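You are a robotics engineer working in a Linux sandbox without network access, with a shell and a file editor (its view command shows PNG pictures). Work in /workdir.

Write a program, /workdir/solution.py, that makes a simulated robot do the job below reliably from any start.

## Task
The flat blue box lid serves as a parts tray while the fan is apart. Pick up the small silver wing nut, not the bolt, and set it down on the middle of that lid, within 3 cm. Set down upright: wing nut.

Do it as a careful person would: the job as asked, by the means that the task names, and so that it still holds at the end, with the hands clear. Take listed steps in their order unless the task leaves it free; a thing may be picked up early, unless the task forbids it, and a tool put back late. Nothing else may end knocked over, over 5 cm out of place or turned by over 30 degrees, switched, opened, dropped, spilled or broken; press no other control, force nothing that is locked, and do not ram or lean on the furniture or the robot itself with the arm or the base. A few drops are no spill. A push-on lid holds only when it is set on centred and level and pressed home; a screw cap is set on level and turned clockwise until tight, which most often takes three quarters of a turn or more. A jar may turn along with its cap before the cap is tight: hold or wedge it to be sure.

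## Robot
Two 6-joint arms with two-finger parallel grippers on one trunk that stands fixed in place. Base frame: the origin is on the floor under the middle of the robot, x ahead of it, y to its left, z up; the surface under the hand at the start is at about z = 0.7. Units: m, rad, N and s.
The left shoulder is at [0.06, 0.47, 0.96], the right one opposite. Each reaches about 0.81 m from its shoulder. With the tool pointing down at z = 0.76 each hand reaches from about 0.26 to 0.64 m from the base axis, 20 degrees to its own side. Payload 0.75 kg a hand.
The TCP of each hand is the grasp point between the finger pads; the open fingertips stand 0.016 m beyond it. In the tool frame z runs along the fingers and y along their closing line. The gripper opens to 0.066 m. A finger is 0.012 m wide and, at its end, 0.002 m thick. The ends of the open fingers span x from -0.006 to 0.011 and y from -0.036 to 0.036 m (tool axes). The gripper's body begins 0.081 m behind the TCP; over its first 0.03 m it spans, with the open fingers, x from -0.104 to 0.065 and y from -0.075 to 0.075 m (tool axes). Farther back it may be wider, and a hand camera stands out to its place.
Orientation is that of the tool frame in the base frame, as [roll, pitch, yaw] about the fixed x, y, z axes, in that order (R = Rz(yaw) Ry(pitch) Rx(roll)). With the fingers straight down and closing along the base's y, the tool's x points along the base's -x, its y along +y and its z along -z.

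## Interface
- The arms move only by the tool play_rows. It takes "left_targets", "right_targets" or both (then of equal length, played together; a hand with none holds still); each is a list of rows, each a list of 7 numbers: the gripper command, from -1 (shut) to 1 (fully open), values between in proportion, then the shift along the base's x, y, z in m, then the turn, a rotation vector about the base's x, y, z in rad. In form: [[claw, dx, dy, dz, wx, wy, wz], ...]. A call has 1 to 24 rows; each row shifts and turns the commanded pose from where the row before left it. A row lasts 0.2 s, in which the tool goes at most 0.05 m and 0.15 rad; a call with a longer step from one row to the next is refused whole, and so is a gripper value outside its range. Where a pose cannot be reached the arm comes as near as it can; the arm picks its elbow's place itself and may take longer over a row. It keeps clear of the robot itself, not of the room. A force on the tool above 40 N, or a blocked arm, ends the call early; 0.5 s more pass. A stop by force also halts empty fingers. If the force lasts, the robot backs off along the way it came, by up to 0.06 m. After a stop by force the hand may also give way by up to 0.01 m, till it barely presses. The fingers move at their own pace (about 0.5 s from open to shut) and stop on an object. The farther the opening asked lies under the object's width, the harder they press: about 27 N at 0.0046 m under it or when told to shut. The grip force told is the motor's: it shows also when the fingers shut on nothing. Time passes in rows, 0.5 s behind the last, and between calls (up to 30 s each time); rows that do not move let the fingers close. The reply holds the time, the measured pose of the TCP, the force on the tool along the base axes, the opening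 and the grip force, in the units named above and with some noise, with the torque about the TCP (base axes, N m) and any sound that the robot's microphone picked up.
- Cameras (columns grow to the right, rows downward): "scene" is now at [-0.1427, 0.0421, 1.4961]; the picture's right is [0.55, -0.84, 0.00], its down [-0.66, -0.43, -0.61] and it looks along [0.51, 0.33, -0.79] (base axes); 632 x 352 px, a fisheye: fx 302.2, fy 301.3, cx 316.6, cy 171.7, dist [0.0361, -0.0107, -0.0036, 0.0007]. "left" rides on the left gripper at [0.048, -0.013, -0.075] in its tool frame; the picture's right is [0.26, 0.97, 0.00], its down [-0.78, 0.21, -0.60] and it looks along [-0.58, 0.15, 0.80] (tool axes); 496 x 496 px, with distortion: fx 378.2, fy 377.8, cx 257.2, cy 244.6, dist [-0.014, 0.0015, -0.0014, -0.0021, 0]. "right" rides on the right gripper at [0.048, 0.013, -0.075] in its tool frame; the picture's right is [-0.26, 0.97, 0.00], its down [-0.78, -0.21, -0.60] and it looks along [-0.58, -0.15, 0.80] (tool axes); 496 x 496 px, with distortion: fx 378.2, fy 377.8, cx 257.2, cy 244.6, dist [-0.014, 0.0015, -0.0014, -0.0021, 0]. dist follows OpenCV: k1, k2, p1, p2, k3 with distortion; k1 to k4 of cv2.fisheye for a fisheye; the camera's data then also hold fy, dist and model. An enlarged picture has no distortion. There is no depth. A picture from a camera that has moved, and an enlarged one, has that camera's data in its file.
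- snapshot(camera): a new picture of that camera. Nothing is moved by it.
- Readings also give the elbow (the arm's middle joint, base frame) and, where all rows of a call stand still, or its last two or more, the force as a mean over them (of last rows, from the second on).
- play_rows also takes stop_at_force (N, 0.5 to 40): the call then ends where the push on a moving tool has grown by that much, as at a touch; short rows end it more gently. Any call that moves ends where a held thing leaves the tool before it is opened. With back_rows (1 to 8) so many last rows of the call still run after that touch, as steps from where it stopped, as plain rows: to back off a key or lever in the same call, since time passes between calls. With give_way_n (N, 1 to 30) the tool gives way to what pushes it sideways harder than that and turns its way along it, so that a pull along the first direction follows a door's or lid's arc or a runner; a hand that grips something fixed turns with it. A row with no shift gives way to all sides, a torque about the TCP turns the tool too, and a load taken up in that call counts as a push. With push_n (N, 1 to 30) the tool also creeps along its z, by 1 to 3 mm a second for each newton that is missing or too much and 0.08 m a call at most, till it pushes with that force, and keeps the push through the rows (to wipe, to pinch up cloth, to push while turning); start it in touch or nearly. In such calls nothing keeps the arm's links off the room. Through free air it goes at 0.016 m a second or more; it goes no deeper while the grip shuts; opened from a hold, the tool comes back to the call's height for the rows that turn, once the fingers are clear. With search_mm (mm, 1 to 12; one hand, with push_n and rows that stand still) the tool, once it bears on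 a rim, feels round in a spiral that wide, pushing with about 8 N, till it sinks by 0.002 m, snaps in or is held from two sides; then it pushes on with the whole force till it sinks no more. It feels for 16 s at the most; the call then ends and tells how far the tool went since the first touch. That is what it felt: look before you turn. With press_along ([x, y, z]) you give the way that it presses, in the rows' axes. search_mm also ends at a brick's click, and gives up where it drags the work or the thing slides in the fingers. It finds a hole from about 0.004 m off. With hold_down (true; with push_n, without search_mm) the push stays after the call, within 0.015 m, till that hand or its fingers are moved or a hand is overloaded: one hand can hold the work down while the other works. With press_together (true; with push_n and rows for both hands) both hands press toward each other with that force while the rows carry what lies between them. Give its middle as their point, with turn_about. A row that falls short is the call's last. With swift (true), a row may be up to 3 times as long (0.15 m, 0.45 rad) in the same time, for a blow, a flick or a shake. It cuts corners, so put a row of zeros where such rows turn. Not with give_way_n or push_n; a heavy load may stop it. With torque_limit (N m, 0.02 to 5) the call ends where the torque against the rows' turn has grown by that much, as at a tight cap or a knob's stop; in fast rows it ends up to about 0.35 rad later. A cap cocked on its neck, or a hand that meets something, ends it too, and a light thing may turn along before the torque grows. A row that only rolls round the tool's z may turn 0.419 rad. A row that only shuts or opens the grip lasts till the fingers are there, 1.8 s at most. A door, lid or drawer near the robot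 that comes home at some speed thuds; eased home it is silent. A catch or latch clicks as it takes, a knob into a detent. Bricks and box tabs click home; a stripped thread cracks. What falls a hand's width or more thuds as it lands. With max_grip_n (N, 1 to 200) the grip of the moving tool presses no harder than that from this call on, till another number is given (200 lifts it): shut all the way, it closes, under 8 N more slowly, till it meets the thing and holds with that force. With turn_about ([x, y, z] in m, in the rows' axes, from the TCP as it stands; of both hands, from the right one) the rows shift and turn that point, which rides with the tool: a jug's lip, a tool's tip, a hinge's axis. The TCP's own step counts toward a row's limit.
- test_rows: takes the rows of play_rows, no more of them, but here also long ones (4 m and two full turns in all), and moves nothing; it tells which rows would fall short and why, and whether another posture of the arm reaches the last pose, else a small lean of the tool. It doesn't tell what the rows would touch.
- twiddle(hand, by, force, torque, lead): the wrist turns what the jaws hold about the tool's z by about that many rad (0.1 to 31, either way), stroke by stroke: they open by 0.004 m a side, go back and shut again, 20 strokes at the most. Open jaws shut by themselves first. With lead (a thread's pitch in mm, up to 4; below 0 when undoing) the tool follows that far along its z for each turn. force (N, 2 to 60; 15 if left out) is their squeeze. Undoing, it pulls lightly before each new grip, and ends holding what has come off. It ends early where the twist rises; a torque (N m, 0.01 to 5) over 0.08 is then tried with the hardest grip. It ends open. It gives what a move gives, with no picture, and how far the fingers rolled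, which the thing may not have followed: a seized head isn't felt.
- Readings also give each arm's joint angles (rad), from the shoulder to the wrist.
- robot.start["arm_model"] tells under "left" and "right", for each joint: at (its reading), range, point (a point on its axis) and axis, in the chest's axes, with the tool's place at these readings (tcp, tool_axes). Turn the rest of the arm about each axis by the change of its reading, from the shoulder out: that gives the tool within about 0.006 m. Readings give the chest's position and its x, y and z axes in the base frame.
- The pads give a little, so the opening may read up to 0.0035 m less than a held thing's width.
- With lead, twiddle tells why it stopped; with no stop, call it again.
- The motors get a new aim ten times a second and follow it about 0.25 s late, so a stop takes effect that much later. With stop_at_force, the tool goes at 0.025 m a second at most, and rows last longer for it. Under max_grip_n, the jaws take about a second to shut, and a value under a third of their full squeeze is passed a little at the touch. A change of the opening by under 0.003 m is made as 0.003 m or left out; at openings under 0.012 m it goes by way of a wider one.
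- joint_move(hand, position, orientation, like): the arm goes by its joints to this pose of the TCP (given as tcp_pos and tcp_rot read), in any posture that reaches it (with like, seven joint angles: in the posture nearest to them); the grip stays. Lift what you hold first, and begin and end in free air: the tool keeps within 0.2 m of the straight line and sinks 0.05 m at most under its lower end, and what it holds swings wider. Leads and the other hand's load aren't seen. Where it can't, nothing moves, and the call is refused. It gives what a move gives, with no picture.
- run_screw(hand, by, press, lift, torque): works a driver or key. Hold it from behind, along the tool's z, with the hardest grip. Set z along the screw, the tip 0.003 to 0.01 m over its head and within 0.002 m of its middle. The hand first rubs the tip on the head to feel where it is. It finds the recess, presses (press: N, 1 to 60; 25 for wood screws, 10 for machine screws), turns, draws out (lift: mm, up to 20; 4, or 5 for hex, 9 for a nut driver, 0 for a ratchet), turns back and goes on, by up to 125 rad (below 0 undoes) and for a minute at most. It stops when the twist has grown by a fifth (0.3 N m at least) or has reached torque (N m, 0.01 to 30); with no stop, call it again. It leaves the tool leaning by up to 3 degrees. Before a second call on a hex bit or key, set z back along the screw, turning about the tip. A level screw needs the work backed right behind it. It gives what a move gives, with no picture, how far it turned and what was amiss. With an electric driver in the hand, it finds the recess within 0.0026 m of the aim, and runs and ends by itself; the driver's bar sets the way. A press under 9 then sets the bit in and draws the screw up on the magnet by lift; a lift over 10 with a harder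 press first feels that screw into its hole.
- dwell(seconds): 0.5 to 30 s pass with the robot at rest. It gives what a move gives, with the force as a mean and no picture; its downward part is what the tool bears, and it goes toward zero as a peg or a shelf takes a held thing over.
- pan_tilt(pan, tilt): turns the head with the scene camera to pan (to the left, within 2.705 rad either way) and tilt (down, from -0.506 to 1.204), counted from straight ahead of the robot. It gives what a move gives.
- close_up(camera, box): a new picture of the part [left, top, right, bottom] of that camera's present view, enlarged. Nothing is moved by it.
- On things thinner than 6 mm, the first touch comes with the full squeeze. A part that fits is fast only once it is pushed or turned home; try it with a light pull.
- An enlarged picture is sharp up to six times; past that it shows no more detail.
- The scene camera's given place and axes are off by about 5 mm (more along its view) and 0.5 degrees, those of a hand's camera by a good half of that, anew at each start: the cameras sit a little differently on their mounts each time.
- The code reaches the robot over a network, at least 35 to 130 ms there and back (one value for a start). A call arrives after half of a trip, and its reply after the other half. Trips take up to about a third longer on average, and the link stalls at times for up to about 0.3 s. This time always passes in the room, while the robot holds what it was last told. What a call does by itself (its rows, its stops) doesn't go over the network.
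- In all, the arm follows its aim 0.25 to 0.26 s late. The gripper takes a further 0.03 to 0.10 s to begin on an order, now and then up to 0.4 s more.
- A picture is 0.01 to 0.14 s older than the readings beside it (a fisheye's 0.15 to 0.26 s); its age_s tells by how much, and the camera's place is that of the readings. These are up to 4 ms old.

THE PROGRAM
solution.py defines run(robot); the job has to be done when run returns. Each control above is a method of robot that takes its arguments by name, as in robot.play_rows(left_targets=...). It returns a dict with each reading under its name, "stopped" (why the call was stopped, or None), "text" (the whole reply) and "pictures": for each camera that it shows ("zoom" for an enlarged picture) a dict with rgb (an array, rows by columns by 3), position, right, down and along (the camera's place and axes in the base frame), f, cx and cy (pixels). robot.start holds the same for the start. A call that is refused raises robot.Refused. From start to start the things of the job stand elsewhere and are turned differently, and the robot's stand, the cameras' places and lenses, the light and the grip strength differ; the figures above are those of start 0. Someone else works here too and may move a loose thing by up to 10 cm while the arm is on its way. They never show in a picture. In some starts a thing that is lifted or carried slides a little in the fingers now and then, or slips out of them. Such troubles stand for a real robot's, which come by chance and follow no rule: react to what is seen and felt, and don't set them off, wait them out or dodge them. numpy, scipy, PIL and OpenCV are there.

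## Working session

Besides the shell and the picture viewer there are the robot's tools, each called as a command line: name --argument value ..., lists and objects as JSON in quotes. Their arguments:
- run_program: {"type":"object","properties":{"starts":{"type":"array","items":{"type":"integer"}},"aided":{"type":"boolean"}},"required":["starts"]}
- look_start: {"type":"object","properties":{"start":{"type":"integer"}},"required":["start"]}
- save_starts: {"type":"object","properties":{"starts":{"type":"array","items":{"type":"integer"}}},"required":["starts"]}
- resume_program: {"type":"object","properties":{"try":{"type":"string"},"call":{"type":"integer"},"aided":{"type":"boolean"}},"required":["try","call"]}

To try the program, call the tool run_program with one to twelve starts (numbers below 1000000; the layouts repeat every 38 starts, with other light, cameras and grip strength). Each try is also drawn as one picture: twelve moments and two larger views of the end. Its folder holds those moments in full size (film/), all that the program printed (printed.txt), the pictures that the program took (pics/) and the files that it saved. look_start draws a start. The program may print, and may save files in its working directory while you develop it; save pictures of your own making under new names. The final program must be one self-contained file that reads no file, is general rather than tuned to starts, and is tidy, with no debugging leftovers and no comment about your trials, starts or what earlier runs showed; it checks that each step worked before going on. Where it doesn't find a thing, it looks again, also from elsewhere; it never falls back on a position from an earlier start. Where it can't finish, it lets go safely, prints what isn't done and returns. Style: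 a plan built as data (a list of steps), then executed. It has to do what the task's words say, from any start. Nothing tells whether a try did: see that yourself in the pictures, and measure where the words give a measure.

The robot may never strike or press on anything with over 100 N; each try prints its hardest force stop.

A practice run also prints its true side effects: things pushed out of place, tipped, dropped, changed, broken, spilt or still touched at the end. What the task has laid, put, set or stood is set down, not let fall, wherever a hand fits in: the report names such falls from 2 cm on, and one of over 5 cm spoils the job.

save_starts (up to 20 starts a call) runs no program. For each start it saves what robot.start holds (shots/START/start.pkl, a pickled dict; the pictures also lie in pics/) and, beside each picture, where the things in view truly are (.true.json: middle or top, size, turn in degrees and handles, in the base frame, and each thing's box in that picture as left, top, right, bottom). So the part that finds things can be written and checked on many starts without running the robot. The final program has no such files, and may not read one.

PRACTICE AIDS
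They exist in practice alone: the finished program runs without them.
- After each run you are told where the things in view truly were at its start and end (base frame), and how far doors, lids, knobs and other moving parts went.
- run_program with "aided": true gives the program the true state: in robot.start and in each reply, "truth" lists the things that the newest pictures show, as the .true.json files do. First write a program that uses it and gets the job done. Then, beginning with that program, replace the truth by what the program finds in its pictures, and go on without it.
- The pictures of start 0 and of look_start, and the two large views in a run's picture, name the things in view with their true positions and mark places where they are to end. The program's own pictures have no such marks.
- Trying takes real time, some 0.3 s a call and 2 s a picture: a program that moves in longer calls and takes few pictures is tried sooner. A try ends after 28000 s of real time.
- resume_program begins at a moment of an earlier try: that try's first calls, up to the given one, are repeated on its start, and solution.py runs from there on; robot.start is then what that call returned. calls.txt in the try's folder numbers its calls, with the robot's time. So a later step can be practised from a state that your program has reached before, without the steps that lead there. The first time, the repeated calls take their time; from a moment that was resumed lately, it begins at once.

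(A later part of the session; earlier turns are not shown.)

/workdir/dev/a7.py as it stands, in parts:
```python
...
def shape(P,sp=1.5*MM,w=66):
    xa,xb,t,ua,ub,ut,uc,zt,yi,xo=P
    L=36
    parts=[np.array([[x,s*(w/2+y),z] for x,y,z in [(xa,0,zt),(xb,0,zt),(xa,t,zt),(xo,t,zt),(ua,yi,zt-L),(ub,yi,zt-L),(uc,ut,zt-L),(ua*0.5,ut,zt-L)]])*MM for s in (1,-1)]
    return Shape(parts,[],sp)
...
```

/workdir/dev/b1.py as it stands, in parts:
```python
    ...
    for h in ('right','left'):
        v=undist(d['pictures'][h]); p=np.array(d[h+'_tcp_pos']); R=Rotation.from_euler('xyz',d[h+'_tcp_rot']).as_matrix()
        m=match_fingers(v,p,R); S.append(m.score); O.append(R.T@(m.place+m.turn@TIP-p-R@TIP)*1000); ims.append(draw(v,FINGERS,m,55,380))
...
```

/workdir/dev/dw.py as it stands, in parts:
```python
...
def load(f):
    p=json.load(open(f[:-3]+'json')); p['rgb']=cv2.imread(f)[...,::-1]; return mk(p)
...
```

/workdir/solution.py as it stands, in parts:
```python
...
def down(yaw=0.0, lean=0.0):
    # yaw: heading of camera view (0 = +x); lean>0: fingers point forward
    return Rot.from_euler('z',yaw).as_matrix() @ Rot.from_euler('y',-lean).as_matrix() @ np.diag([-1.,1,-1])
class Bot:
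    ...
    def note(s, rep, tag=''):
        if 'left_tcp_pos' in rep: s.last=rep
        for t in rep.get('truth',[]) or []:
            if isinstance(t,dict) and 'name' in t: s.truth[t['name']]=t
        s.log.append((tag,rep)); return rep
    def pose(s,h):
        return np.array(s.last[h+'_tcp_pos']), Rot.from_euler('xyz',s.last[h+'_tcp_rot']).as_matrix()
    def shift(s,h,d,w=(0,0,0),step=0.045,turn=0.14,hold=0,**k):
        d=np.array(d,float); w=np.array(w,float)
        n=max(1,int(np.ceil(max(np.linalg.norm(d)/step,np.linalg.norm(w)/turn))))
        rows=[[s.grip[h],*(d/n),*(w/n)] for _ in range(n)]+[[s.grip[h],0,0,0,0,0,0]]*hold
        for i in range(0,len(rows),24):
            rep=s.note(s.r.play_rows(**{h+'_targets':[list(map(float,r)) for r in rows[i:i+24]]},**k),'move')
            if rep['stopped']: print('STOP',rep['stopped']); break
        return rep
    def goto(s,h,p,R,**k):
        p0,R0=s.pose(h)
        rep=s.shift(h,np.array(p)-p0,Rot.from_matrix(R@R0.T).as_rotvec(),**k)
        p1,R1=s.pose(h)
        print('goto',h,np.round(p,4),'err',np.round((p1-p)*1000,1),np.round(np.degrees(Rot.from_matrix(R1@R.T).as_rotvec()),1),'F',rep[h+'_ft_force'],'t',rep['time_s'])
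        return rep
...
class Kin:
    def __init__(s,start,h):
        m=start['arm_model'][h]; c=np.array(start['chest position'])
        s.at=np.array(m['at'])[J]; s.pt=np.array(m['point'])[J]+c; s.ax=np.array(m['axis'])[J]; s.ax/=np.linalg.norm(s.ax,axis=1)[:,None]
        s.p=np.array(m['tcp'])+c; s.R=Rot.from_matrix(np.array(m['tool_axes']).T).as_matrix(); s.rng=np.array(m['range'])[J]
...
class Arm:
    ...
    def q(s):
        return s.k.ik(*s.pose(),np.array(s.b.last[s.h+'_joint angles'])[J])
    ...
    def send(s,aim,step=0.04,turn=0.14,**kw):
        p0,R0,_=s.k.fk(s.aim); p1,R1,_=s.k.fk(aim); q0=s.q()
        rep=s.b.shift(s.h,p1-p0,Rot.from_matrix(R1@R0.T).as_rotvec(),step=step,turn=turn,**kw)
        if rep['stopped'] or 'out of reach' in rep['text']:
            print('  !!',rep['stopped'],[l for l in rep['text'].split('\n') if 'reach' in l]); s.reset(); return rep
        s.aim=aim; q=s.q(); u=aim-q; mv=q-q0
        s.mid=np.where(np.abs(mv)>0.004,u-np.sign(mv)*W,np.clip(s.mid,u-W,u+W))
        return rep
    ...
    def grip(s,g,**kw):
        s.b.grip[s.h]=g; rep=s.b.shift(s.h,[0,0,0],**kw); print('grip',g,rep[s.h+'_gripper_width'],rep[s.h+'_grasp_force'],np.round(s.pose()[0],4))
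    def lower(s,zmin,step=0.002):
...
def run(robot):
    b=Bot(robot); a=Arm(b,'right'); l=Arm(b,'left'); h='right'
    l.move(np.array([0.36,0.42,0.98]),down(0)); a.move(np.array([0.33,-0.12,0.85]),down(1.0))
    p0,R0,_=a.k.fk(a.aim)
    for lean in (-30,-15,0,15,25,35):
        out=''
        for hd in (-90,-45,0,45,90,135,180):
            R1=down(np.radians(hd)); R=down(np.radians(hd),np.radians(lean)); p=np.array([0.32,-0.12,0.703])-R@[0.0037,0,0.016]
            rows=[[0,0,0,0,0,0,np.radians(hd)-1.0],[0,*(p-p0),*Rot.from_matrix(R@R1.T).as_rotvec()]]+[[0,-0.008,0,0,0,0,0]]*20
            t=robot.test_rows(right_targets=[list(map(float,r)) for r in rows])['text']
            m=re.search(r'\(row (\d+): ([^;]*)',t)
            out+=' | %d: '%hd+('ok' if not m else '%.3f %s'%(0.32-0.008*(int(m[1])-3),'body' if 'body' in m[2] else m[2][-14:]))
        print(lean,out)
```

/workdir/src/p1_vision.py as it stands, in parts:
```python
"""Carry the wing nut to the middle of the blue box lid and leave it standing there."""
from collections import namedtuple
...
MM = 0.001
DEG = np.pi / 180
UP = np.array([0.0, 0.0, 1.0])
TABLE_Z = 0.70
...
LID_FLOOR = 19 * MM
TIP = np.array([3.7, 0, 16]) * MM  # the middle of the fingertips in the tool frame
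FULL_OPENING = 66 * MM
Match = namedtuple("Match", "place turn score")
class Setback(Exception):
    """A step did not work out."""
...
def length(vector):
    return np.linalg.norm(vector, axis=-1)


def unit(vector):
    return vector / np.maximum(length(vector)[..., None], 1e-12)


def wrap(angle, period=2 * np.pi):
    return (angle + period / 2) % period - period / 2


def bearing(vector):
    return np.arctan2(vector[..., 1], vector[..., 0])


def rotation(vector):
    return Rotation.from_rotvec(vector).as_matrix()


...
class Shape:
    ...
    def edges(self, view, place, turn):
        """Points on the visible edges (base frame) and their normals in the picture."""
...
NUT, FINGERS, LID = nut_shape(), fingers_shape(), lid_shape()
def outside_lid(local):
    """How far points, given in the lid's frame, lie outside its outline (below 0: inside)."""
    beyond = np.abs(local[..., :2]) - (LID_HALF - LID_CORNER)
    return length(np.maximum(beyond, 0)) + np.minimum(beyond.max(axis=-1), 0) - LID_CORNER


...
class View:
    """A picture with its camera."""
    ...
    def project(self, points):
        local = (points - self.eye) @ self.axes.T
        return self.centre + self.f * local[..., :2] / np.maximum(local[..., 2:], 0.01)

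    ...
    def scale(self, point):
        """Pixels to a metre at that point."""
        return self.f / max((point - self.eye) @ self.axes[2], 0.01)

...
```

View /workdir/dev/v.png

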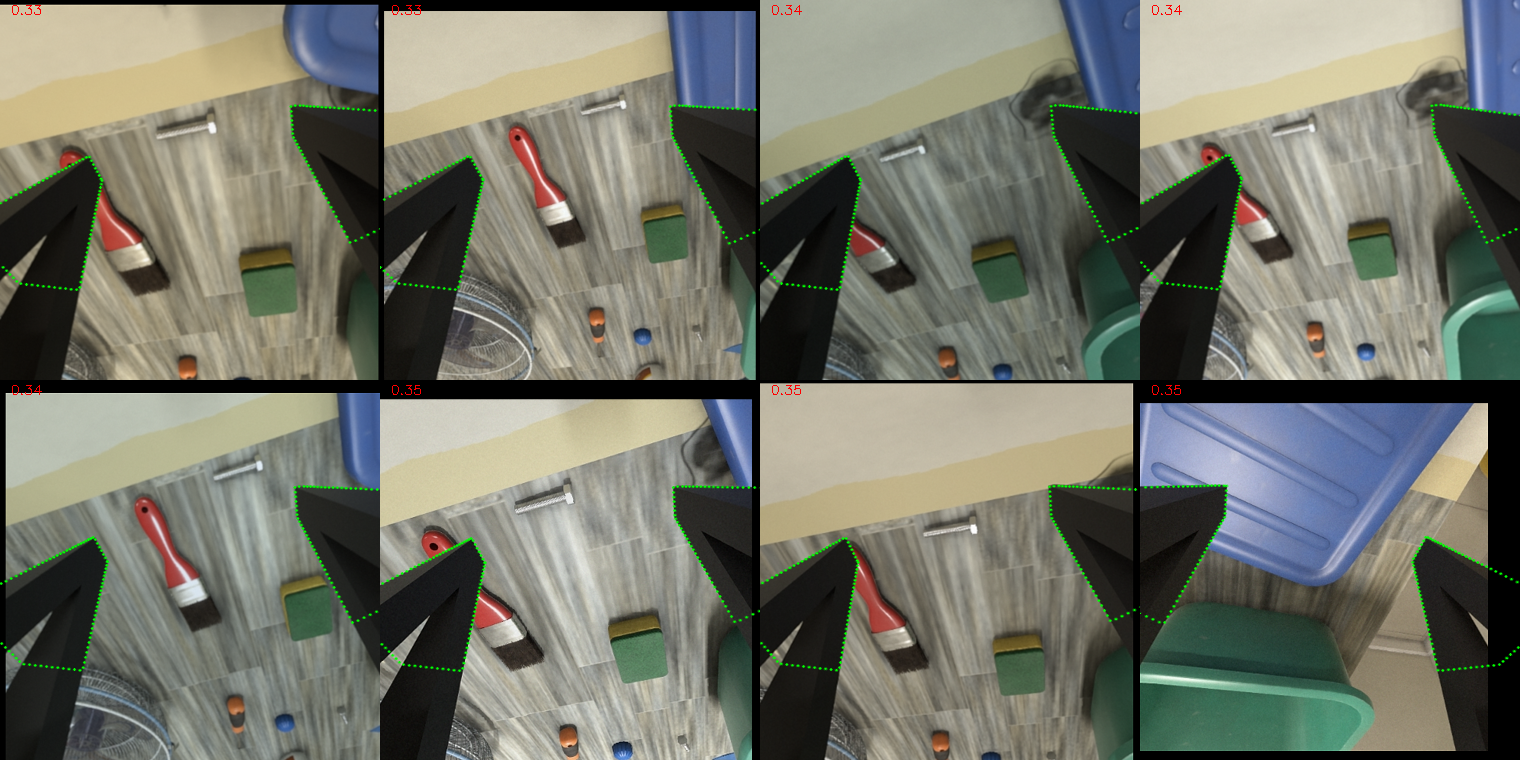

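```bash
cd /workdir/src; cat > p2_arm.py <<'E'

# ---------------------------------------------------------------- cameras and arms

class Camera:
    """Takes enlarged pictures of chosen places. Its pose is kept in the frame of what carries it."""

    def __init__(self, robot, name, picture, carrier=(np.zeros(3), np.eye(3))):
        view, (origin, turn) = View(picture), carrier
        self.robot, self.name = robot, name
        self.fisheye = picture.get("model") == "fisheye"
        self.f, self.centre, self.size = view.f, view.centre, view.size
        self.eye, self.axes = (view.eye - origin) @ turn, view.axes @ turn

    def part(self, box):
        reply = self.robot.close_up(camera=self.name, box=[int(round(side)) for side in box])
        return View(reply["pictures"]["zoom"])

    def whole(self):
        return self.part([0, 0, *self.size])

    def around(self, point, radius):
        """What lies within radius of a point that is given in the carrier's frame."""
        ray = self.axes @ (point - self.eye)
        angle = np.arctan2(length(ray[:2]), ray[2])
        pixel = self.centre + self.f * unit(ray[:2]) * (angle if self.fisheye else np.tan(min(angle, 1.2)))
        half = np.minimum(self.f * radius / length(ray), self.size / 2)
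        pixel = np.clip(pixel, half, self.size - half)
        return self.part([*(pixel - half), *(pixel + half)])


def stance(tip, heading=0.0, lean=0.0):
    """A hand's pose as five numbers: its fingertips' place, the way its camera faces, and how far the
    fingers point that way instead of down. The fingers close level, across the heading."""
    return np.stack(np.broadcast_arrays(*np.moveaxis(np.asarray(tip, float), -1, 0), heading, lean), axis=-1)


def raised(pose, height):
    return pose + [0, 0, height, 0, 0]


def drawn_back(pose, gap):
    return pose - np.append(gap * tool_pose(pose)[1][:, 2], [0, 0])


def euler(axes, *angles):
    angles = np.stack(angles, axis=-1)
    return Rotation.from_euler(axes, angles.reshape(-1, len(axes))).as_matrix().reshape(angles.shape[:-1] + (3, 3))


def tool_pose(pose):
    turn = euler("ZY", pose[..., 3], np.pi - pose[..., 4])
    return pose[..., :3] - turn @ TIP, turn


def path_through(poses, step=0.04, swing=0.13):
    """The stances on straight lines through these, without the first."""
    path = []
    for here, there in zip(poses, poses[1:]):
        count = np.ceil(max(length((there - here)[:3]) / step, length((there - here)[3:]) / swing, 1))
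        path.extend(np.linspace(here, there, int(count) + 1)[1:])
    return np.array(path)


def rows_between(start, end, claw, step=0.045, swing=0.14):
    shift, turn = end[0] - start[0], Rotation.from_matrix(end[1] @ start[1].T).as_rotvec()
    count = int(np.ceil(max(length(shift) / step, length(turn) / swing, 1)))
    return [[claw, *(shift / count).tolist(), *(turn / count).tolist()]] * count


class Arm:
    """One arm. Its joints (waist, shoulder, elbow, twist, pitch, roll) sag and stick, so each is aimed past
    its goal by what it has been seen to lack."""

    STICKING = np.array([3, 18, 6, 3, 4, 3]) * 1e-3
    LEAST_MOVE = np.array([0.8, 0.8, 0.8, 3, 3, 3]) * 1e-3

    def __init__(self, robot, name):
        self.robot, self.name, self.reply = robot, name, robot.start
        model = robot.start["arm_model"][name]
        shoulder, elbow, wrist = np.array(model["point"])[[1, 3, 5]]
        self.shoulder = shoulder + robot.start["chest position"]
        self.upper, self.fore, self.hand = length(np.diff([shoulder, elbow, wrist, model["tcp"]], axis=0))
        self.camera = Camera(robot, name, robot.start["pictures"][name], self.pose())
        self.seen_tip = None
        self.claw = 1.0
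        turn = self.pose()[1]
        self.bearing = np.array([bearing(np.cross(turn[:, 1], UP)), -np.arcsin(turn[2, 0])])
        self.forget_aim()

    def read(self, what):
        return np.array(self.reply[f"{self.name}_{what}"], float)

    def pose(self):
        return self.read("tcp_pos"), Rotation.from_euler("xyz", self.read("tcp_rot")).as_matrix()

    def in_base(self, point):
        tcp, turn = self.pose()
        return tcp + turn @ point

    def in_tool(self, point):
        tcp, turn = self.pose()
        return (point - tcp) @ turn

    def stance(self):
        return np.append(self.in_base(TIP), self.bearing)

    def forget_aim(self):
        self.aim, self.sag = self.joints(*self.pose()), np.zeros(6)

    def joints(self, tcp, turn):
        wrist = tcp - self.hand * turn[..., 2] - self.shoulder
        cosine = (length(wrist) ** 2 - self.upper ** 2 - self.fore ** 2) / (2 * self.upper * self.fore)
        elbow = np.arccos(np.clip(cosine, -1, 1))
        shoulder = (np.arccos(unit(wrist)[..., 2])
                    - np.arctan2(self.fore * np.sin(elbow), self.upper + self.fore * np.cos(elbow)))
        rest = np.swapaxes(euler("ZY", bearing(wrist), shoulder + elbow), -1, -2) @ turn
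        return np.stack([bearing(wrist), shoulder, elbow, bearing(rest[..., 2]),
                         np.arccos(np.clip(rest[..., 2, 2], -1, 1)), bearing(rest[..., 2, :] * [-1, 1, 1])], axis=-1)

    def pose_at(self, joints):
        upper = euler("ZY", joints[0], joints[1])
        fore = euler("ZY", joints[0], joints[1] + joints[2])
        turn = fore @ euler("ZYZ", *joints[3:])
        return self.shoulder + self.upper * upper[:, 2] + self.fore * fore[:, 2] + self.hand * turn[:, 2], turn

    def strain(self, poses):
        """How awkward each stance is: 0 with all joints well inside their range, infinite near its end."""
        _, _, elbow, twist, pitch, roll = np.moveaxis(self.joints(*tool_pose(poses)), -1, 0)
        room = np.array([elbow - 0.35, 2.75 - elbow, 2.6 - abs(twist), pitch - 0.2, 2.0 - pitch, 2.9 - abs(roll)])
        return np.where(room < 0, np.inf, np.maximum(1 - room / 0.35, 0) ** 2).sum(axis=0)

    def unwound(self, pose):
        """The same stance, with its heading counted from the arm's own direction."""
        outward = bearing(pose[:3] - self.shoulder)
        return stance(pose[:3], outward + wrap(pose[3] - outward), pose[4])

    def can_follow(self, poses):
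        """Whether the way through these stances is smooth for the joints, and clear of the robot itself."""
        poses = [self.stance(), *poses]
        path = path_through(poses)
        if np.isinf(self.strain(path)).any() or np.abs(np.diff(self.joints(*tool_pose(path)), axis=0)).max() > 0.7:
            return False
        marks = [self.pose_at(self.aim)] + [tool_pose(pose) for pose in path_through(poses, np.inf, 0.8)]
        rows = [rows_between(a, b, self.claw, np.inf, np.inf)[0] for a, b in zip(marks, marks[1:])]
        return "every row is in reach" in self.robot.test_rows(**{self.name + "_targets": rows})["text"]

    def play(self, rows, **options):
        for first in range(0, len(rows), 24):
            self.reply = self.robot.play_rows(**{self.name + "_targets": rows[first:first + 24]}, **options)
            if self.reply["stopped"] or "out of reach" in self.reply["text"]:
                self.forget_aim()
                raise Setback(f"the {self.name} arm was stopped: {self.reply['stopped'] or 'out of reach'}")

    def play_aims(self, aims):
        marks = [self.pose_at(aim) for aim in [self.aim, *aims]]
        self.play([row for a, b in zip(marks, marks[1:]) for row in rows_between(a, b, self.claw)])
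        self.aim = aims[-1]

    def follow(self, goals):
        """Lead the joints through these angles, then learn from where they came to rest."""
        start = here = self.joints(*self.pose())
        aims, way = [self.aim], np.zeros(6)
        for goal in goals:
            moves = np.abs(goal - here) > self.LEAST_MOVE
            way = np.where(moves, np.sign(goal - here), way)
            aims.append(np.where(moves, goal + self.sag + way * self.STICKING, aims[-1]))
            here = np.where(moves, goal, here)
        self.play_aims(aims[1:])
        end = self.joints(*self.pose())
        lag = self.aim - end
        self.sag = np.where((np.abs(end - start) > 0.004) & (way != 0), lag - way * self.STICKING,
                            np.clip(self.sag, lag - self.STICKING, lag + self.STICKING))

    def go(self, *poses, within=0.02, step=0.04):
        """Take the hand through these stances, and trim the last till it is read within that distance."""
        path = path_through([self.stance(), *poses], step)
        self.bearing = poses[-1][3:]
        self.follow(self.joints(*tool_pose(path)))
        self.trim(poses[-1][:3], within)

    def trim(self, tip, within):
        for _ in range(6):
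            miss = tip - self.in_base(TIP)
            if length(miss) < within:
                break
            tcp, turn = self.pose()
            self.follow([self.joints(tcp + miss, turn)])

    def lower_to_touch(self, lowest):
        """Go down in short steps till the hand no longer follows, then take the pressure off again."""
        self.go(raised(self.stance(), -3 * MM))
        aims, heights = [self.aim], [self.in_base(TIP)[2]]
        while len(heights) < 4 or heights[-4] - heights[-1] > 1.5 * MM:
            if heights[-1] < lowest or len(heights) > 60:
                raise Setback("no surface was felt under the wing nut")
            tcp, turn = self.pose()
            self.play_aims([self.aim + self.joints(tcp - 2 * MM * UP, turn) - self.joints(tcp, turn)])
            aims.append(self.aim)
            heights.append(self.in_base(TIP)[2])
        self.play_aims([aims[-4]])

    def open_to(self, width):
        self.claw = float(2 * width / FULL_OPENING - 1)
        self.play([[self.claw, 0, 0, 0, 0, 0, 0]])

    def holds(self):
        return self.claw == -1 and self.read("gripper_width") > 1.2 * MM

    def look(self, point, radius):
        return self.camera.around(self.in_tool(point), radius)

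E
cat > p3_job.py <<'E'

# ---------------------------------------------------------------- the job

PARKS = {"left": stance((0.36, 0.42, 0.96)), "right": stance((0.36, -0.38, 0.96))}
WORK_AREA = np.array([0.42, 0.07, TABLE_Z])
SCENE_SPOTS = [np.array([x, y, TABLE_Z]) for x, y in ((0.37, -0.12), (0.37, 0.18), (0.37, -0.36), (0.62, -0.1))]
LOOKOUTS = [("right", stance((0.32, -0.08, 0.885), 0, -26 * DEG)),
            ("right", stance((0.32, -0.24, 0.885), 0, -26 * DEG)),
            ("left", stance((0.32, 0.10, 0.885), 0, -26 * DEG)),
            ("right", stance((0.30, -0.13, 0.86), 170 * DEG, 10 * DEG)),
            ("right", stance((0.44, -0.14, 0.885), 0, -15 * DEG))]

HEADINGS = np.arange(-180, 180, 15) * DEG
LEANS = np.arange(-20, 36, 5) * DEG
SKEWS = np.array([0, -12, 12, -24, 24]) * DEG
UPRIGHT = [rotation(UP * yaw) for yaw in np.arange(0, 180, 6) * DEG]

GRIP_OPENING = 32 * MM
CARRY_HEIGHT = 36 * MM
RELAY_COST = 2.5
SURE_SCORE = 0.38
GOOD_ENOUGH = 20 * MM

Route = namedtuple("Route", "arm pick drop final")


def tip_height(lean):
    """How high the middle of the fingertips is held over what the nut stands on."""
    return (2 + 5 * np.abs(np.sin(lean))) * MM


def over(place, heading, lean):
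    """The stance that has the fingertips on both sides of the hub of a nut standing at this place."""
    return stance(place + UP * tip_height(lean)[..., None], heading, lean)


def tilt_of(nut):
    return np.arccos(np.clip(nut.turn[2, 2], -1, 1))


class Job:
    def __init__(self, robot):
        self.robot = robot
        self.arms = {name: Arm(robot, name) for name in PARKS}
        self.scene = self.lid = self.nut = self.route = self.scene_place = None
        self.bias = np.zeros(3)

    def floor(self, point):
        return TABLE_Z + LID_FLOOR * (outside_lid((point - self.lid.place) @ self.lid.turn) < 0)

    def miss(self):
        return length((self.nut.place - self.lid.place)[:2])

    def is_done(self):
        return tilt_of(self.nut) < 20 * DEG and self.miss() < GOOD_ENOUGH

    # -- survey

    def clear_view(self):
        for name, arm in self.arms.items():
            if length(arm.stance() - PARKS[name]) > 0.04:
                arm.go(raised(arm.stance(), max(0.88 - arm.stance()[2], 0)), PARKS[name])
        if self.scene is None:
            self.robot.pan_tilt(pan=0.0, tilt=0.95)
            self.scene = Camera(self.robot, "scene", self.robot.snapshot(camera="scene")["pictures"]["scene"])

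    def find_lid(self):
        for shift, radius in (((0, 0, 0), 0.45), ((0.05, 0.15, 0), 0.5), ((0.05, -0.2, 0), 0.5)):
            lid = match_lid(self.scene.around(WORK_AREA + shift, radius))
            if lid.score > 0.25:
                self.lid = lid
                return
        raise Setback("the blue lid was not found")

    def find_nut(self):
        expected = [] if self.nut is None else [self.nut.place]
        for spot in expected + SCENE_SPOTS:
            nut = match_nut(self.scene.around(spot, 0.165), UPRIGHT, self.floor)
            if nut.score > SURE_SCORE:
                self.nut, self.scene_place = nut, nut.place
                return
        for name, pose in LOOKOUTS:
            arm = self.arms[name]
            if not arm.can_follow([pose]):
                continue
            arm.go(pose)
            nut = match_nut(arm.camera.whole(), UPRIGHT, self.floor)
            nut = match_nut(arm.look(nut.place, 0.06), UPRIGHT, self.floor)
            self.clear_view()
            if nut.score > SURE_SCORE:
                self.nut, self.scene_place = nut, None
                return
        raise Setback("the wing nut was not found")

    # -- transfer

    def routes(self):
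        """Ways to bring the nut to the lid's middle, easiest first. The hand keeps its lean all the way, so the nut
        stays upright. Where no hand can do it alone, one sets the nut down in the other's reach."""
        grid = np.array([(x, y, 0) for x in np.arange(-5, 6) * 0.03 for y in np.arange(-3, 4) * 0.03])
        grid = grid[outside_lid(grid) < -0.045]
        spots = self.lid.place + grid[np.argsort(length(grid))] @ self.lid.turn.T
        spots[:, 2] = TABLE_Z + LID_FLOOR
        place = np.append(self.nut.place[:2], self.floor(self.nut.place))
        spots = np.vstack([spots, place])
        drops = over(spots[:, None, None], HEADINGS[:, None], LEANS)
        skews = np.tile(SKEWS, 2)[:, None]
        picks = over(place, bearing(self.nut.turn[:, 0]) + skews + np.repeat([0, np.pi], len(SKEWS))[:, None], LEANS)
        leaning = (LEANS / (25 * DEG)) ** 2
        strains = {name: arm.strain(drops) for name, arm in self.arms.items()}
        onward = np.min([(strain + strain[0].min(axis=0) + leaning).min(axis=2) for strain in strains.values()], axis=0)
        onward = RELAY_COST + np.minimum(onward, np.roll(onward, len(HEADINGS) // 2, axis=1))
        onward[0] = 0
        costs = []
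        for name, arm in self.arms.items():
            pick_costs = arm.strain(picks) + leaning + (skews / (15 * DEG)) ** 2
            turning = np.abs(wrap(picks[:, None, None, :, 3] - drops[..., 3]))
            costs.append(pick_costs[:, None, None] + strains[name] + onward[..., None] + 0.1 * turning
                         + length(spots - place)[:, None, None])
        costs = np.array(costs)
        for flat in np.argsort(costs, axis=None)[:np.isfinite(costs).sum()]:
            side, grip, spot, heading, lean = np.unravel_index(flat, costs.shape)
            arm = list(self.arms.values())[side]
            yield Route(arm, arm.unwound(picks[grip, lean]), arm.unwound(drops[spot, heading, lean]), spot == 0)

    def choose_route(self):
        reachable, tests = {}, 0
        for route in self.routes():
            arm, pick, drop, _ = route
            way_in = [raised(drawn_back(pick, 0.07), 0.06), drawn_back(pick, 0.07), pick]
            key = (arm.name, *pick)
            if key not in reachable:
                reachable[key] = arm.can_follow(way_in + [pick - [10 * MM, 0, 5 * MM, 0, 0]])
            if not reachable[key]:
                continue
            if arm.can_follow(way_in + [raised(pick, CARRY_HEIGHT), raised(drop, CARRY_HEIGHT - LID_FLOOR),
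                                        drop - [10 * MM, 0, 5 * MM, 0, 0], raised(drop, 0.06)]):
                self.route = route
                return
            tests += 1
            if tests > 300:
                break
        raise Setback("no hand can bring the wing nut to the lid")

    def see_fingertips(self):
        arm = self.route.arm
        if arm.seen_tip is not None:
            return
        arm.open_to(FULL_OPENING)
        for shift in ((0, 0, 0), (0.04, 0, -0.03), (0, -0.1 * np.sign(arm.shoulder[1]), -0.03)):
            arm.go(PARKS[arm.name] + [*shift, 0, 0])
            fingers = match_fingers(arm.camera.whole(), *arm.pose())
            if fingers.score > 0.3:
                arm.seen_tip = arm.in_tool(fingers.place + fingers.turn @ TIP)
                return
        raise Setback("the hand's camera does not show its fingertips")

    def sight_nut(self, radius, moved):
        arm, last = self.route.arm, self.nut
        turns = [rotation(UP * yaw * DEG) @ last.turn for yaw in (0, -8, 8, -16, 16)]
        for wider in (1, 1.6):
            nut = match_nut(arm.look(last.place + 10 * MM * UP, radius * wider), turns, lambda _: last.place[2], 3)
            if nut.score > SURE_SCORE and length(nut.place - last.place) < moved:
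                self.nut = nut
                return
        raise Setback("the wing nut is not where it was")

    def hover(self, gap):
        arm, pick = self.route.arm, self.route.pick
        arm.claw = float(2 * GRIP_OPENING / FULL_OPENING - 1)
        self.skew = pick[3] - bearing(self.nut.turn[:, 0])
        arm.go(raised(drawn_back(pick, gap), 0.06), drawn_back(pick, gap), within=5 * MM)
        self.sight_nut(0.07, 0.05)

    def grip_stance(self, gap):
        arm, pick = self.route.arm, self.route.pick
        heading = pick[3] + wrap(bearing(self.nut.turn[:, 0]) + self.skew - pick[3], np.pi)
        pose = drawn_back(over(self.nut.place, heading, pick[4]), gap)
        return stance(pose[:3] + arm.in_base(TIP) - arm.in_base(arm.seen_tip), *pose[3:])

    def close_in(self, gap, within):
        arm = self.route.arm
        arm.go(self.grip_stance(gap), within=within, step=0.015)
        for _ in range(5):
            self.sight_nut(0.04, 0.015)
            goal = self.grip_stance(gap)[:3]
            if length(goal - arm.in_base(TIP)) < 1.5 * within:
                return
            arm.trim(goal, within)
        raise Setback("the fingers do not settle beside the hub")

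    def grip(self):
        arm = self.route.arm
        arm.open_to(0)
        if not 9 * MM < arm.read("gripper_width") < 18 * MM:
            raise Setback("the fingers did not close on the hub")
        if self.scene_place is not None:
            self.bias = (arm.in_base(TIP) - self.scene_place) * [1, 1, 0]
        else:
            self.bias = np.zeros(3)
        self.grip_height = arm.in_base(TIP)[2] - self.floor(self.nut.place)

    def carry(self):
        arm, _, drop, final = self.route
        start = arm.stance()
        start[2] = TABLE_Z + CARRY_HEIGHT + self.grip_height
        arm.go(start, within=3 * MM, step=0.015)
        end = stance(np.append((drop[:3] + self.bias)[:2], start[2]), *drop[3:])
        for pose in path_through([start, end], 0.06, 0.5):
            self.check_hold()
            arm.go(pose, within=8 * MM, step=0.02)
        arm.trim(end[:3], 3 * MM)
        self.check_hold()

    def check_hold(self):
        arm = self.route.arm
        self.nut = self.nut._replace(place=arm.in_base(TIP))
        if not arm.holds():
            raise Setback("the wing nut slipped out of the fingers")

    def set_down(self):
        arm = self.route.arm
        arm.lower_to_touch(self.floor(arm.in_base(TIP)) + self.grip_height - 20 * MM)

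    def withdraw(self):
        arm = self.route.arm
        arm.open_to(GRIP_OPENING)
        arm.go(raised(arm.stance(), 0.06), step=0.015)

    def let_go(self):
        if self.route is None:
            return
        arm = self.route.arm
        if arm.holds():
            self.set_down()
        if arm.stance()[2] < 0.8:
            self.withdraw()


Step = namedtuple("Step", "name action arguments", defaults=[{}])

SURVEY = [
    Step("clear the view", Job.clear_view),
    Step("find the lid", Job.find_lid),
    Step("find the wing nut", Job.find_nut),
]
TRANSFER = [
    Step("choose a hand and a route", Job.choose_route),
    Step("see where the fingertips are", Job.see_fingertips),
    Step("hover over the wing nut", Job.hover, dict(gap=70 * MM)),
    Step("come down to the wings", Job.close_in, dict(gap=30 * MM, within=2.5 * MM)),
    Step("come down to the hub", Job.close_in, dict(gap=10 * MM, within=1.5 * MM)),
    Step("put the fingers round the hub", Job.close_in, dict(gap=0, within=1.0 * MM)),
    Step("grip the hub", Job.grip),
    Step("carry the wing nut over the lid", Job.carry),
    Step("set it down", Job.set_down),
    Step("let go and withdraw", Job.withdraw),
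]
ROUNDS = 6


def execute(job, steps):
    for step in steps:
        try:
            step.action(job, **step.arguments)
        except (Setback, job.robot.Refused) as trouble:
            print(f"Could not {step.name}: {trouble}.")
            job.let_go()
            return False
    return True


def run(robot):
    job = Job(robot)
    for _ in range(ROUNDS):
        if not execute(job, SURVEY):
            continue
        if job.is_done():
            print(f"Done: the wing nut stands {job.miss() / MM:.0f} mm from the middle of the lid.")
            return
        execute(job, TRANSFER)
    print("Not done: the wing nut does not stand on the middle of the lid.")
E
cat > trace.py <<'E'


# ================= development trace (not part of the program) =================
import pickle as _pk, time as _tm
np.set_printoptions(precision=1, suppress=True, linewidth=200)
_T = dict(truth={}, calls=0, log=[], out=open('trace.txt', 'w'), n=0)
def _p(*a): print(*a, file=_T['out'], flush=True)
def _draw(v, shape, m, half, name):
    pts, n = shape.edges(v, m[0], m[1])
    if not len(pts): return
    uv = v.project(pts); c = v.project(pts.mean(0)); size = 320; k = size / (2 * half * MM * v.scale(m[0]))
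    M = np.array([[k, 0, size / 2 - k * c[0]], [0, k, size / 2 - k * c[1]]])
    im = cv2.warpAffine((np.exp(v.shade) - 20).clip(0, 255)[..., ::-1].astype(np.uint8), M, (size, size), flags=cv2.INTER_CUBIC)
    for p in (uv @ M[:, :2].T + M[:, 2]).clip(-1000, 1000): cv2.circle(im, tuple(np.round(p * 16).astype(int).tolist()), 10, (0, 255, 0), -1, cv2.LINE_AA, 4)
    cv2.putText(im, '%d %s %.2f' % (_T['calls'], name, m[2]), (3, 14), 0, 0.5, (0, 0, 255), 1)
    cv2.imwrite('ov_%03d_%s.jpg' % (_T['calls'], name), im)
class _Robot:
    def __init__(s, r): s._r = r; s.start = r.start; s.Refused = r.Refused
    def __getattr__(s, k):
        f = getattr(s._r, k)
        def g(**kw):
            rep = f(**kw); _T['calls'] += 1
            for t in rep.get('truth', []) or []:
                if isinstance(t, dict) and 'name' in t: _T['truth'][t['name']] = t
            _T['log'].append((k, kw, {a: b for a, b in rep.items() if a != 'pictures'}))
            if k == 'play_rows':
                h = 'left' if 'left_targets' in kw else 'right'
                R = Rotation.from_euler('xyz', rep[h + '_tcp_rot']).as_matrix(); tip = rep[h + '_tcp_pos'] + R @ TIP
                _p('      #%d %s n%d tip' % (_T['calls'], h[0], len(kw[h + '_targets'])), (tip - UP * .7) * 1000, 'w %.1f' % (rep[h + '_gripper_width'] * 1000), 'F', np.array(rep[h + '_ft_force']), 't', rep['time_s'], rep['stopped'] or '', [l for l in rep['text'].split('\n') if 'sound' in l.lower() or 'reach' in l] or '')
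            elif k == 'test_rows': _p('      #%d test' % _T['calls'], rep['text'][:150].replace('\n', ' '))
            return rep
        return g
_mn, _ml, _mf, _run, _ex = match_nut, match_lid, match_fingers, run, execute
def match_nut(view, *a, **k):
    t0 = _tm.process_time(); m = _mn(view, *a, **k); t = _T['truth'].get('wing nut')
    _p('   #%d nut %.2f' % (_T['calls'], m.score), (m.place - UP * .7) * 1000, 'yaw %.0f tilt %.1f' % (bearing(m.turn[:, 0]) / DEG, tilt_of(m) / DEG), 'px/mm %.1f cpu %.1f' % (view.scale(m.place) * MM, _tm.process_time() - t0), (t['centre'], t['yaw'], t['tilt']) if t else '')
    _draw(view, NUT, m, 32, 'nut'); return m
def match_lid(view):
    m = _ml(view); t = _T['truth'].get('box lid'); _p('   #%d lid %.2f' % (_T['calls'], m.score), (m.place - UP * .7) * 1000, t['centre'] if t else ''); _draw(view, LID, m, 270, 'lid'); return m
def match_fingers(view, p, R):
    m = _mf(view, p, R); _p('   #%d fingers %.2f' % (_T['calls'], m.score), R.T @ (m.place - p) * 1000); return m
def execute(job, steps):
    def wrapped(s):
        def f(job, **k):
            _p('==', s.name, '#%d' % _T['calls'])
            try: s.action(job, **k)
            except Exception as e: _p('!!', repr(e)); raise
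            if s.action.__name__ == 'choose_route':
                r = job.route; f = lambda q: '(%.3f %.3f h%.0f l%.0f)' % (q[0], q[1], q[3] / DEG, q[4] / DEG)
                txt = 'route %s %s -> %s final=%s' % (r.arm.name, f(r.pick), f(r.drop), r.final); _p('  ', txt); print(txt)
            if s.action.__name__ == 'grip': print('width %.1f' % (job.route.arm.read('gripper_width') * 1000), 'bias', job.bias * 1000)
        return s._replace(action=f)
    return _ex(job, [wrapped(s) for s in steps])
def run(robot):
    try: _run(_Robot(robot))
    finally: _pk.dump(_T['log'], open('log.pkl', 'wb')); print('calls', _T['calls'])
E
cat > /workdir/build.sh <<'E'
#!/bin/bash
cd /workdir/src
if [ "$1" = final ]; then cat p1_vision.py p2_arm.py p3_job.py > ../solution.py; else cat p1_vision.py p2_arm.py p3_job.py trace.py "$@" > ../solution.py; fi
python3 -m py_compile ../solution.py && rm -rf ../__pycache__ && wc -l ../solution.py
E
chmod +x /workdir/build.sh; /workdir/build.sh final
cat > /workdir/dev/b2.py <<'E'
import sys,pickle,json,time; sys.path.insert(0,'/workdir'); sys.dont_write_bytecode=True
from solution import *
np.set_printoptions(precision=3,suppress=True,linewidth=200)
class R:
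    def __init__(s,st): s.start=st
    def test_rows(s,**k): return {'text':'every row is in reach'}
d=pickle.load(open('../shots/0/start.pkl','rb')); print(d['pictures']['scene'].get('model'),d['pictures']['left'].get('model'))
j=Job(R(d))
for n,a in j.arms.items():
    print(a.aim,d[n+'_joint angles'],a.pose_at(a.aim)[0]-a.pose()[0],np.abs(a.pose_at(a.aim)[1]-a.pose()[1]).max(),a.stance())
    p=stance((.4,-.1,.8),1.0,0.3); q=a.joints(*tool_pose(p)); print(q,a.pose_at(q)[0]-tool_pose(p)[0],np.abs(a.pose_at(q)[1]-tool_pose(p)[1]).max())
import glob
extra={int(x.split('start')[1]):json.load(open(x+'/truth.json'))[1] for x in glob.glob('../runs/010_*')}
for s in range(38):
    t=extra.get(s,{})
    for c in ['scene','left','right']:
        for th in json.load(open(f'../shots/{s}/pics/000_{c}.true.json'))['things']: t.setdefault(th['name'],th)
    if 'wing nut' not in t: continue
    M=lambda n: Match(np.array([*t[n]['centre'][:2],.7]),rotation(UP*t[n]['yaw']*DEG),1)
    j.nut,j.lid=M('wing nut'),M('box lid'); t0=time.time(); out=''
    for leg in range(3):
        j.choose_route(); r=j.route; f = lambda q: '(%.3f %.3f h%.0f l%.0f)' % (q[0], q[1], q[3] / DEG, q[4] / DEG)
        out+=' | %s %s->%s'%(r.arm.name[0],f(r.pick),f(r.drop))
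        if r.final: break
        j.nut=Match(r.drop[:3],rotation(UP*(r.drop[3]-r.pick[3]))@j.nut.turn,1)
    print(s,t['wing nut']['yaw'],out,'%.1fs'%(time.time()-t0))
E
cd /workdir/dev; python3 b2.py
```

```text
792 ../solution.py
fisheye radial
[-0.954  0.717  0.925 -0.001  1.513 -0.953] [0.953, 0.522, 0.0, 1.121, 0.002, 1.513, 0.951] [ 0. -0.  0.] 2.220446049250313e-16 [ 0.344  0.064  0.954 -0.002 -0.009]
[-1.111  1.503  0.     0.263  1.789 -2.074] [-0.039  0.079 -0.006] 4.440892098500626e-16
[ 0.523  0.352  1.582 -0.002  1.22   0.522] [0.524, 0.157, 0.0, 1.775, -0.002, 1.22, 0.52] [ 0.  0. -0.] 1.229485263598562e-16 [ 0.389 -0.279  0.925  0.002 -0.009]
[ 0.804  0.729  1.489  0.098  0.631 -0.266] [ 0.  0. -0.] 2.220446049250313e-16
0 129.0  | r (0.384 -0.197 h-51 l-5)->(0.354 0.034 h-60 l-5) 0.1s
1 37.0  | r (0.310 -0.155 h37 l0)->(0.343 0.021 h30 l0) | l (0.343 0.021 h30 l0)->(0.304 0.178 h30 l0) 0.2s
2 43.0  | r (0.287 -0.137 h43 l0)->(0.308 -0.003 h45 l0) | l (0.308 -0.003 h45 l0)->(0.314 0.172 h45 l0) 0.2s
3 -177.0  | r (0.234 -0.121 h3 l30)->(0.333 0.159 h60 l30) 0.1s
4 -119.0  | l (0.306 -0.066 h61 l-5)->(0.305 0.276 h30 l-5) 0.1s
5 131.0  | l (0.297 -0.158 h-49 l30)->(0.390 0.157 h-90 l30) 0.1s
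6 37.0  | r (0.283 -0.175 h37 l-20)->(0.427 0.057 h210 l-20) 0.1s
7 -111.0  | l (0.337 -0.093 h69 l-20)->(0.353 0.161 h75 l-20) 0.1s
8 80.0  | r (0.370 -0.169 h80 l30)->(0.357 0.140 h60 l30) 0.1s
9 27.0  | r (0.342 -0.120 h27 l0)->(0.342 -0.120 h-60 l0) | l (0.342 -0.120 h-60 l20)->(0.489 0.213 h-75 l20) 0.2s
10 178.0  | l (0.273 -0.073 h-182 l-5)->(0.374 0.169 h-180 l-5) 0.1s
11 88.0  | r (0.349 -0.151 h88 l30)->(0.404 0.119 h60 l30) 0.1s
12 17.0  | r (0.356 -0.107 h17 l30)->(0.368 0.141 h60 l30) 0.1s
13 -34.0  | r (0.459 -0.104 h146 l0)->(0.305 0.030 h150 l0) | l (0.305 0.030 h-30 l0)->(0.441 0.140 h-30 l0) 0.2s
14 177.0  | r (0.240 -0.207 h-3 l-5)->(0.340 0.038 h-45 l-5) 0.1s
15 137.0  | l (0.318 -0.166 h-43 l35)->(0.455 0.125 h-0 l35) 0.1s
16 -163.0  | r (0.356 -0.173 h17 l30)->(0.407 0.108 h45 l30) 0.1s
17 -156.0  | r (0.335 -0.168 h24 l30)->(0.361 0.149 h60 l30) 0.1s
18 171.0  | l (0.245 -0.060 h-9 l0)->(0.380 0.225 h-15 l0) 0.1s
19 -76.0  | r (0.403 -0.214 h-76 l-5)->(0.338 0.045 h-75 l-5) 0.1s
20 151.0  | r (0.297 -0.132 h151 l-5)->(0.319 0.067 h210 l-5) 0.1s
21 166.0  | l (0.368 -0.060 h-194 l-15)->(0.333 0.203 h-150 l-15) 0.1s
22 -89.0  | r (0.438 -0.151 h91 l35)->(0.376 0.152 h60 l35) 0.1s
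23 -89.0  | l (0.362 -0.101 h91 l-20)->(0.397 0.131 h90 l-20) 0.1s
24 -45.0  | l (0.277 -0.151 h-45 l25)->(0.368 0.147 h-105 l25) 0.1s
27 5.0  | l (0.425 -0.044 h-7 l20)->(0.366 0.205 h15 l20) 0.1s
28 9.0  | l (0.312 -0.074 h-171 l-10)->(0.324 0.235 h-150 l-10) 0.1s
29 9.0  | r (0.315 -0.197 h9 l-15)->(0.333 0.088 h-90 l-15) 0.1s
32 75.0  | r (0.406 -0.136 h75 l25)->(0.364 0.134 h60 l25) 0.1s
33 -32.0  | l (0.238 0.000 h-32 l25)->(0.540 0.002 h-45 l25) 0.1s
36 -13.0  | l (0.305 -0.024 h-13 l0)->(0.368 0.183 h-15 l0) 0.1s
37 4.0  | r (0.417 -0.139 h4 l0)->(0.378 -0.019 h-0 l0) | l (0.378 -0.019 h-180 l-5)->(0.465 0.133 h-180 l-5) 0.2s
```

```bash
cd /workdir; ./build.sh
```

```text
848 ../solution.py
```

run_program --starts '[1,12]' --aided true

```text
start 1: the program ran to its end; ended at 85 s after 91 calls; force stops 0; side effects: none; picture: runs/012_start1/film.png
truly, at the start (base frame, m): box lid middle [0.304, 0.178, 0.712], turned -98.0 degrees; bolt middle [0.4, -0.17, 0.709], turned -90.0 degrees; paint brush middle [0.51, -0.28, 0.708], turned 5.0 degrees; sponge middle [0.63, -0.115, 0.716]; washing up bowl middle [0.74, 0.14, 0.775], turned -90.0 degrees
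truly, at the end (base frame, m): wing nut middle [0.296, 0.18, 0.729], turned 30.0 degrees; box lid middle [0.304, 0.178, 0.712], turned -98.0 degrees; fourth rim clip of the small front guard middle [0.597, -0.473, 0.779], turned to 70.0 degrees (shut 0.0, open 70.0); paint brush middle [0.51, -0.28, 0.708], turned 5.0 degrees; bolt middle [0.4, -0.17, 0.709], turned -90.0 degrees
truly, parts that move: fourth rim clip of the small front guard turns from 0 (shut) to 70 (open) degrees: 70 at the start, 70 to 70 on the way, 70 at the end
route right (0.309 -0.148 h37 l0) -> (0.310 0.034 h30 l0) final=False
width 11.5 bias [-0.6  1.2  0. ]
route left (0.320 0.034 h-148 l0) -> (0.301 0.187 h-150 l0) final=True
width 11.5 bias [-4.8 -2.7  0. ]
Done: the wing nut stands 7 mm from the middle of the lid.
calls 91

start 12: the program ran to its end; ended at 63 s after 67 calls; force stops 0; side effects: none; picture: runs/012_start12/film.png
truly, at the start (base frame, m): wing nut middle [0.356, -0.107, 0.71], turned 17.0 degrees; box lid middle [0.368, 0.141, 0.712], turned -14.0 degrees; bolt middle [0.45, -0.17, 0.709], turned -90.0 degrees; paint brush middle [0.56, -0.28, 0.708], turned 5.0 degrees; washing up bowl middle [0.79, 0.14, 0.775], turned -90.0 degrees; sponge middle [0.68, -0.115, 0.716]
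truly, at the end (base frame, m): wing nut middle [0.38, 0.139, 0.729], turned 14.0 degrees; box lid middle [0.369, 0.151, 0.712], turned -14.0 degrees; paint brush middle [0.56, -0.28, 0.708], turned 5.0 degrees; bolt middle [0.45, -0.17, 0.709], turned -90.0 degrees; fourth rim clip of the small front guard middle [0.647, -0.473, 0.779], turned to 70.0 degrees (shut 0.0, open 70.0)
truly, parts that move: fourth rim clip of the small front guard turns from 0 (shut) to 70 (open) degrees: 70 at the start, 70 to 70 on the way, 70 at the end
route right (0.359 -0.099 h17 l35) -> (0.372 0.148 h60 l35) final=True
Could not hover over the wing nut: the wing nut is not where it was.
route left (0.366 -0.024 h-167 l-5) -> (0.372 0.148 h-165 l-5) final=True
width 11.6 bias [ 1.6 -8.1 -0. ]
Done: the wing nut stands 16 mm from the middle of the lid.
calls 67
```

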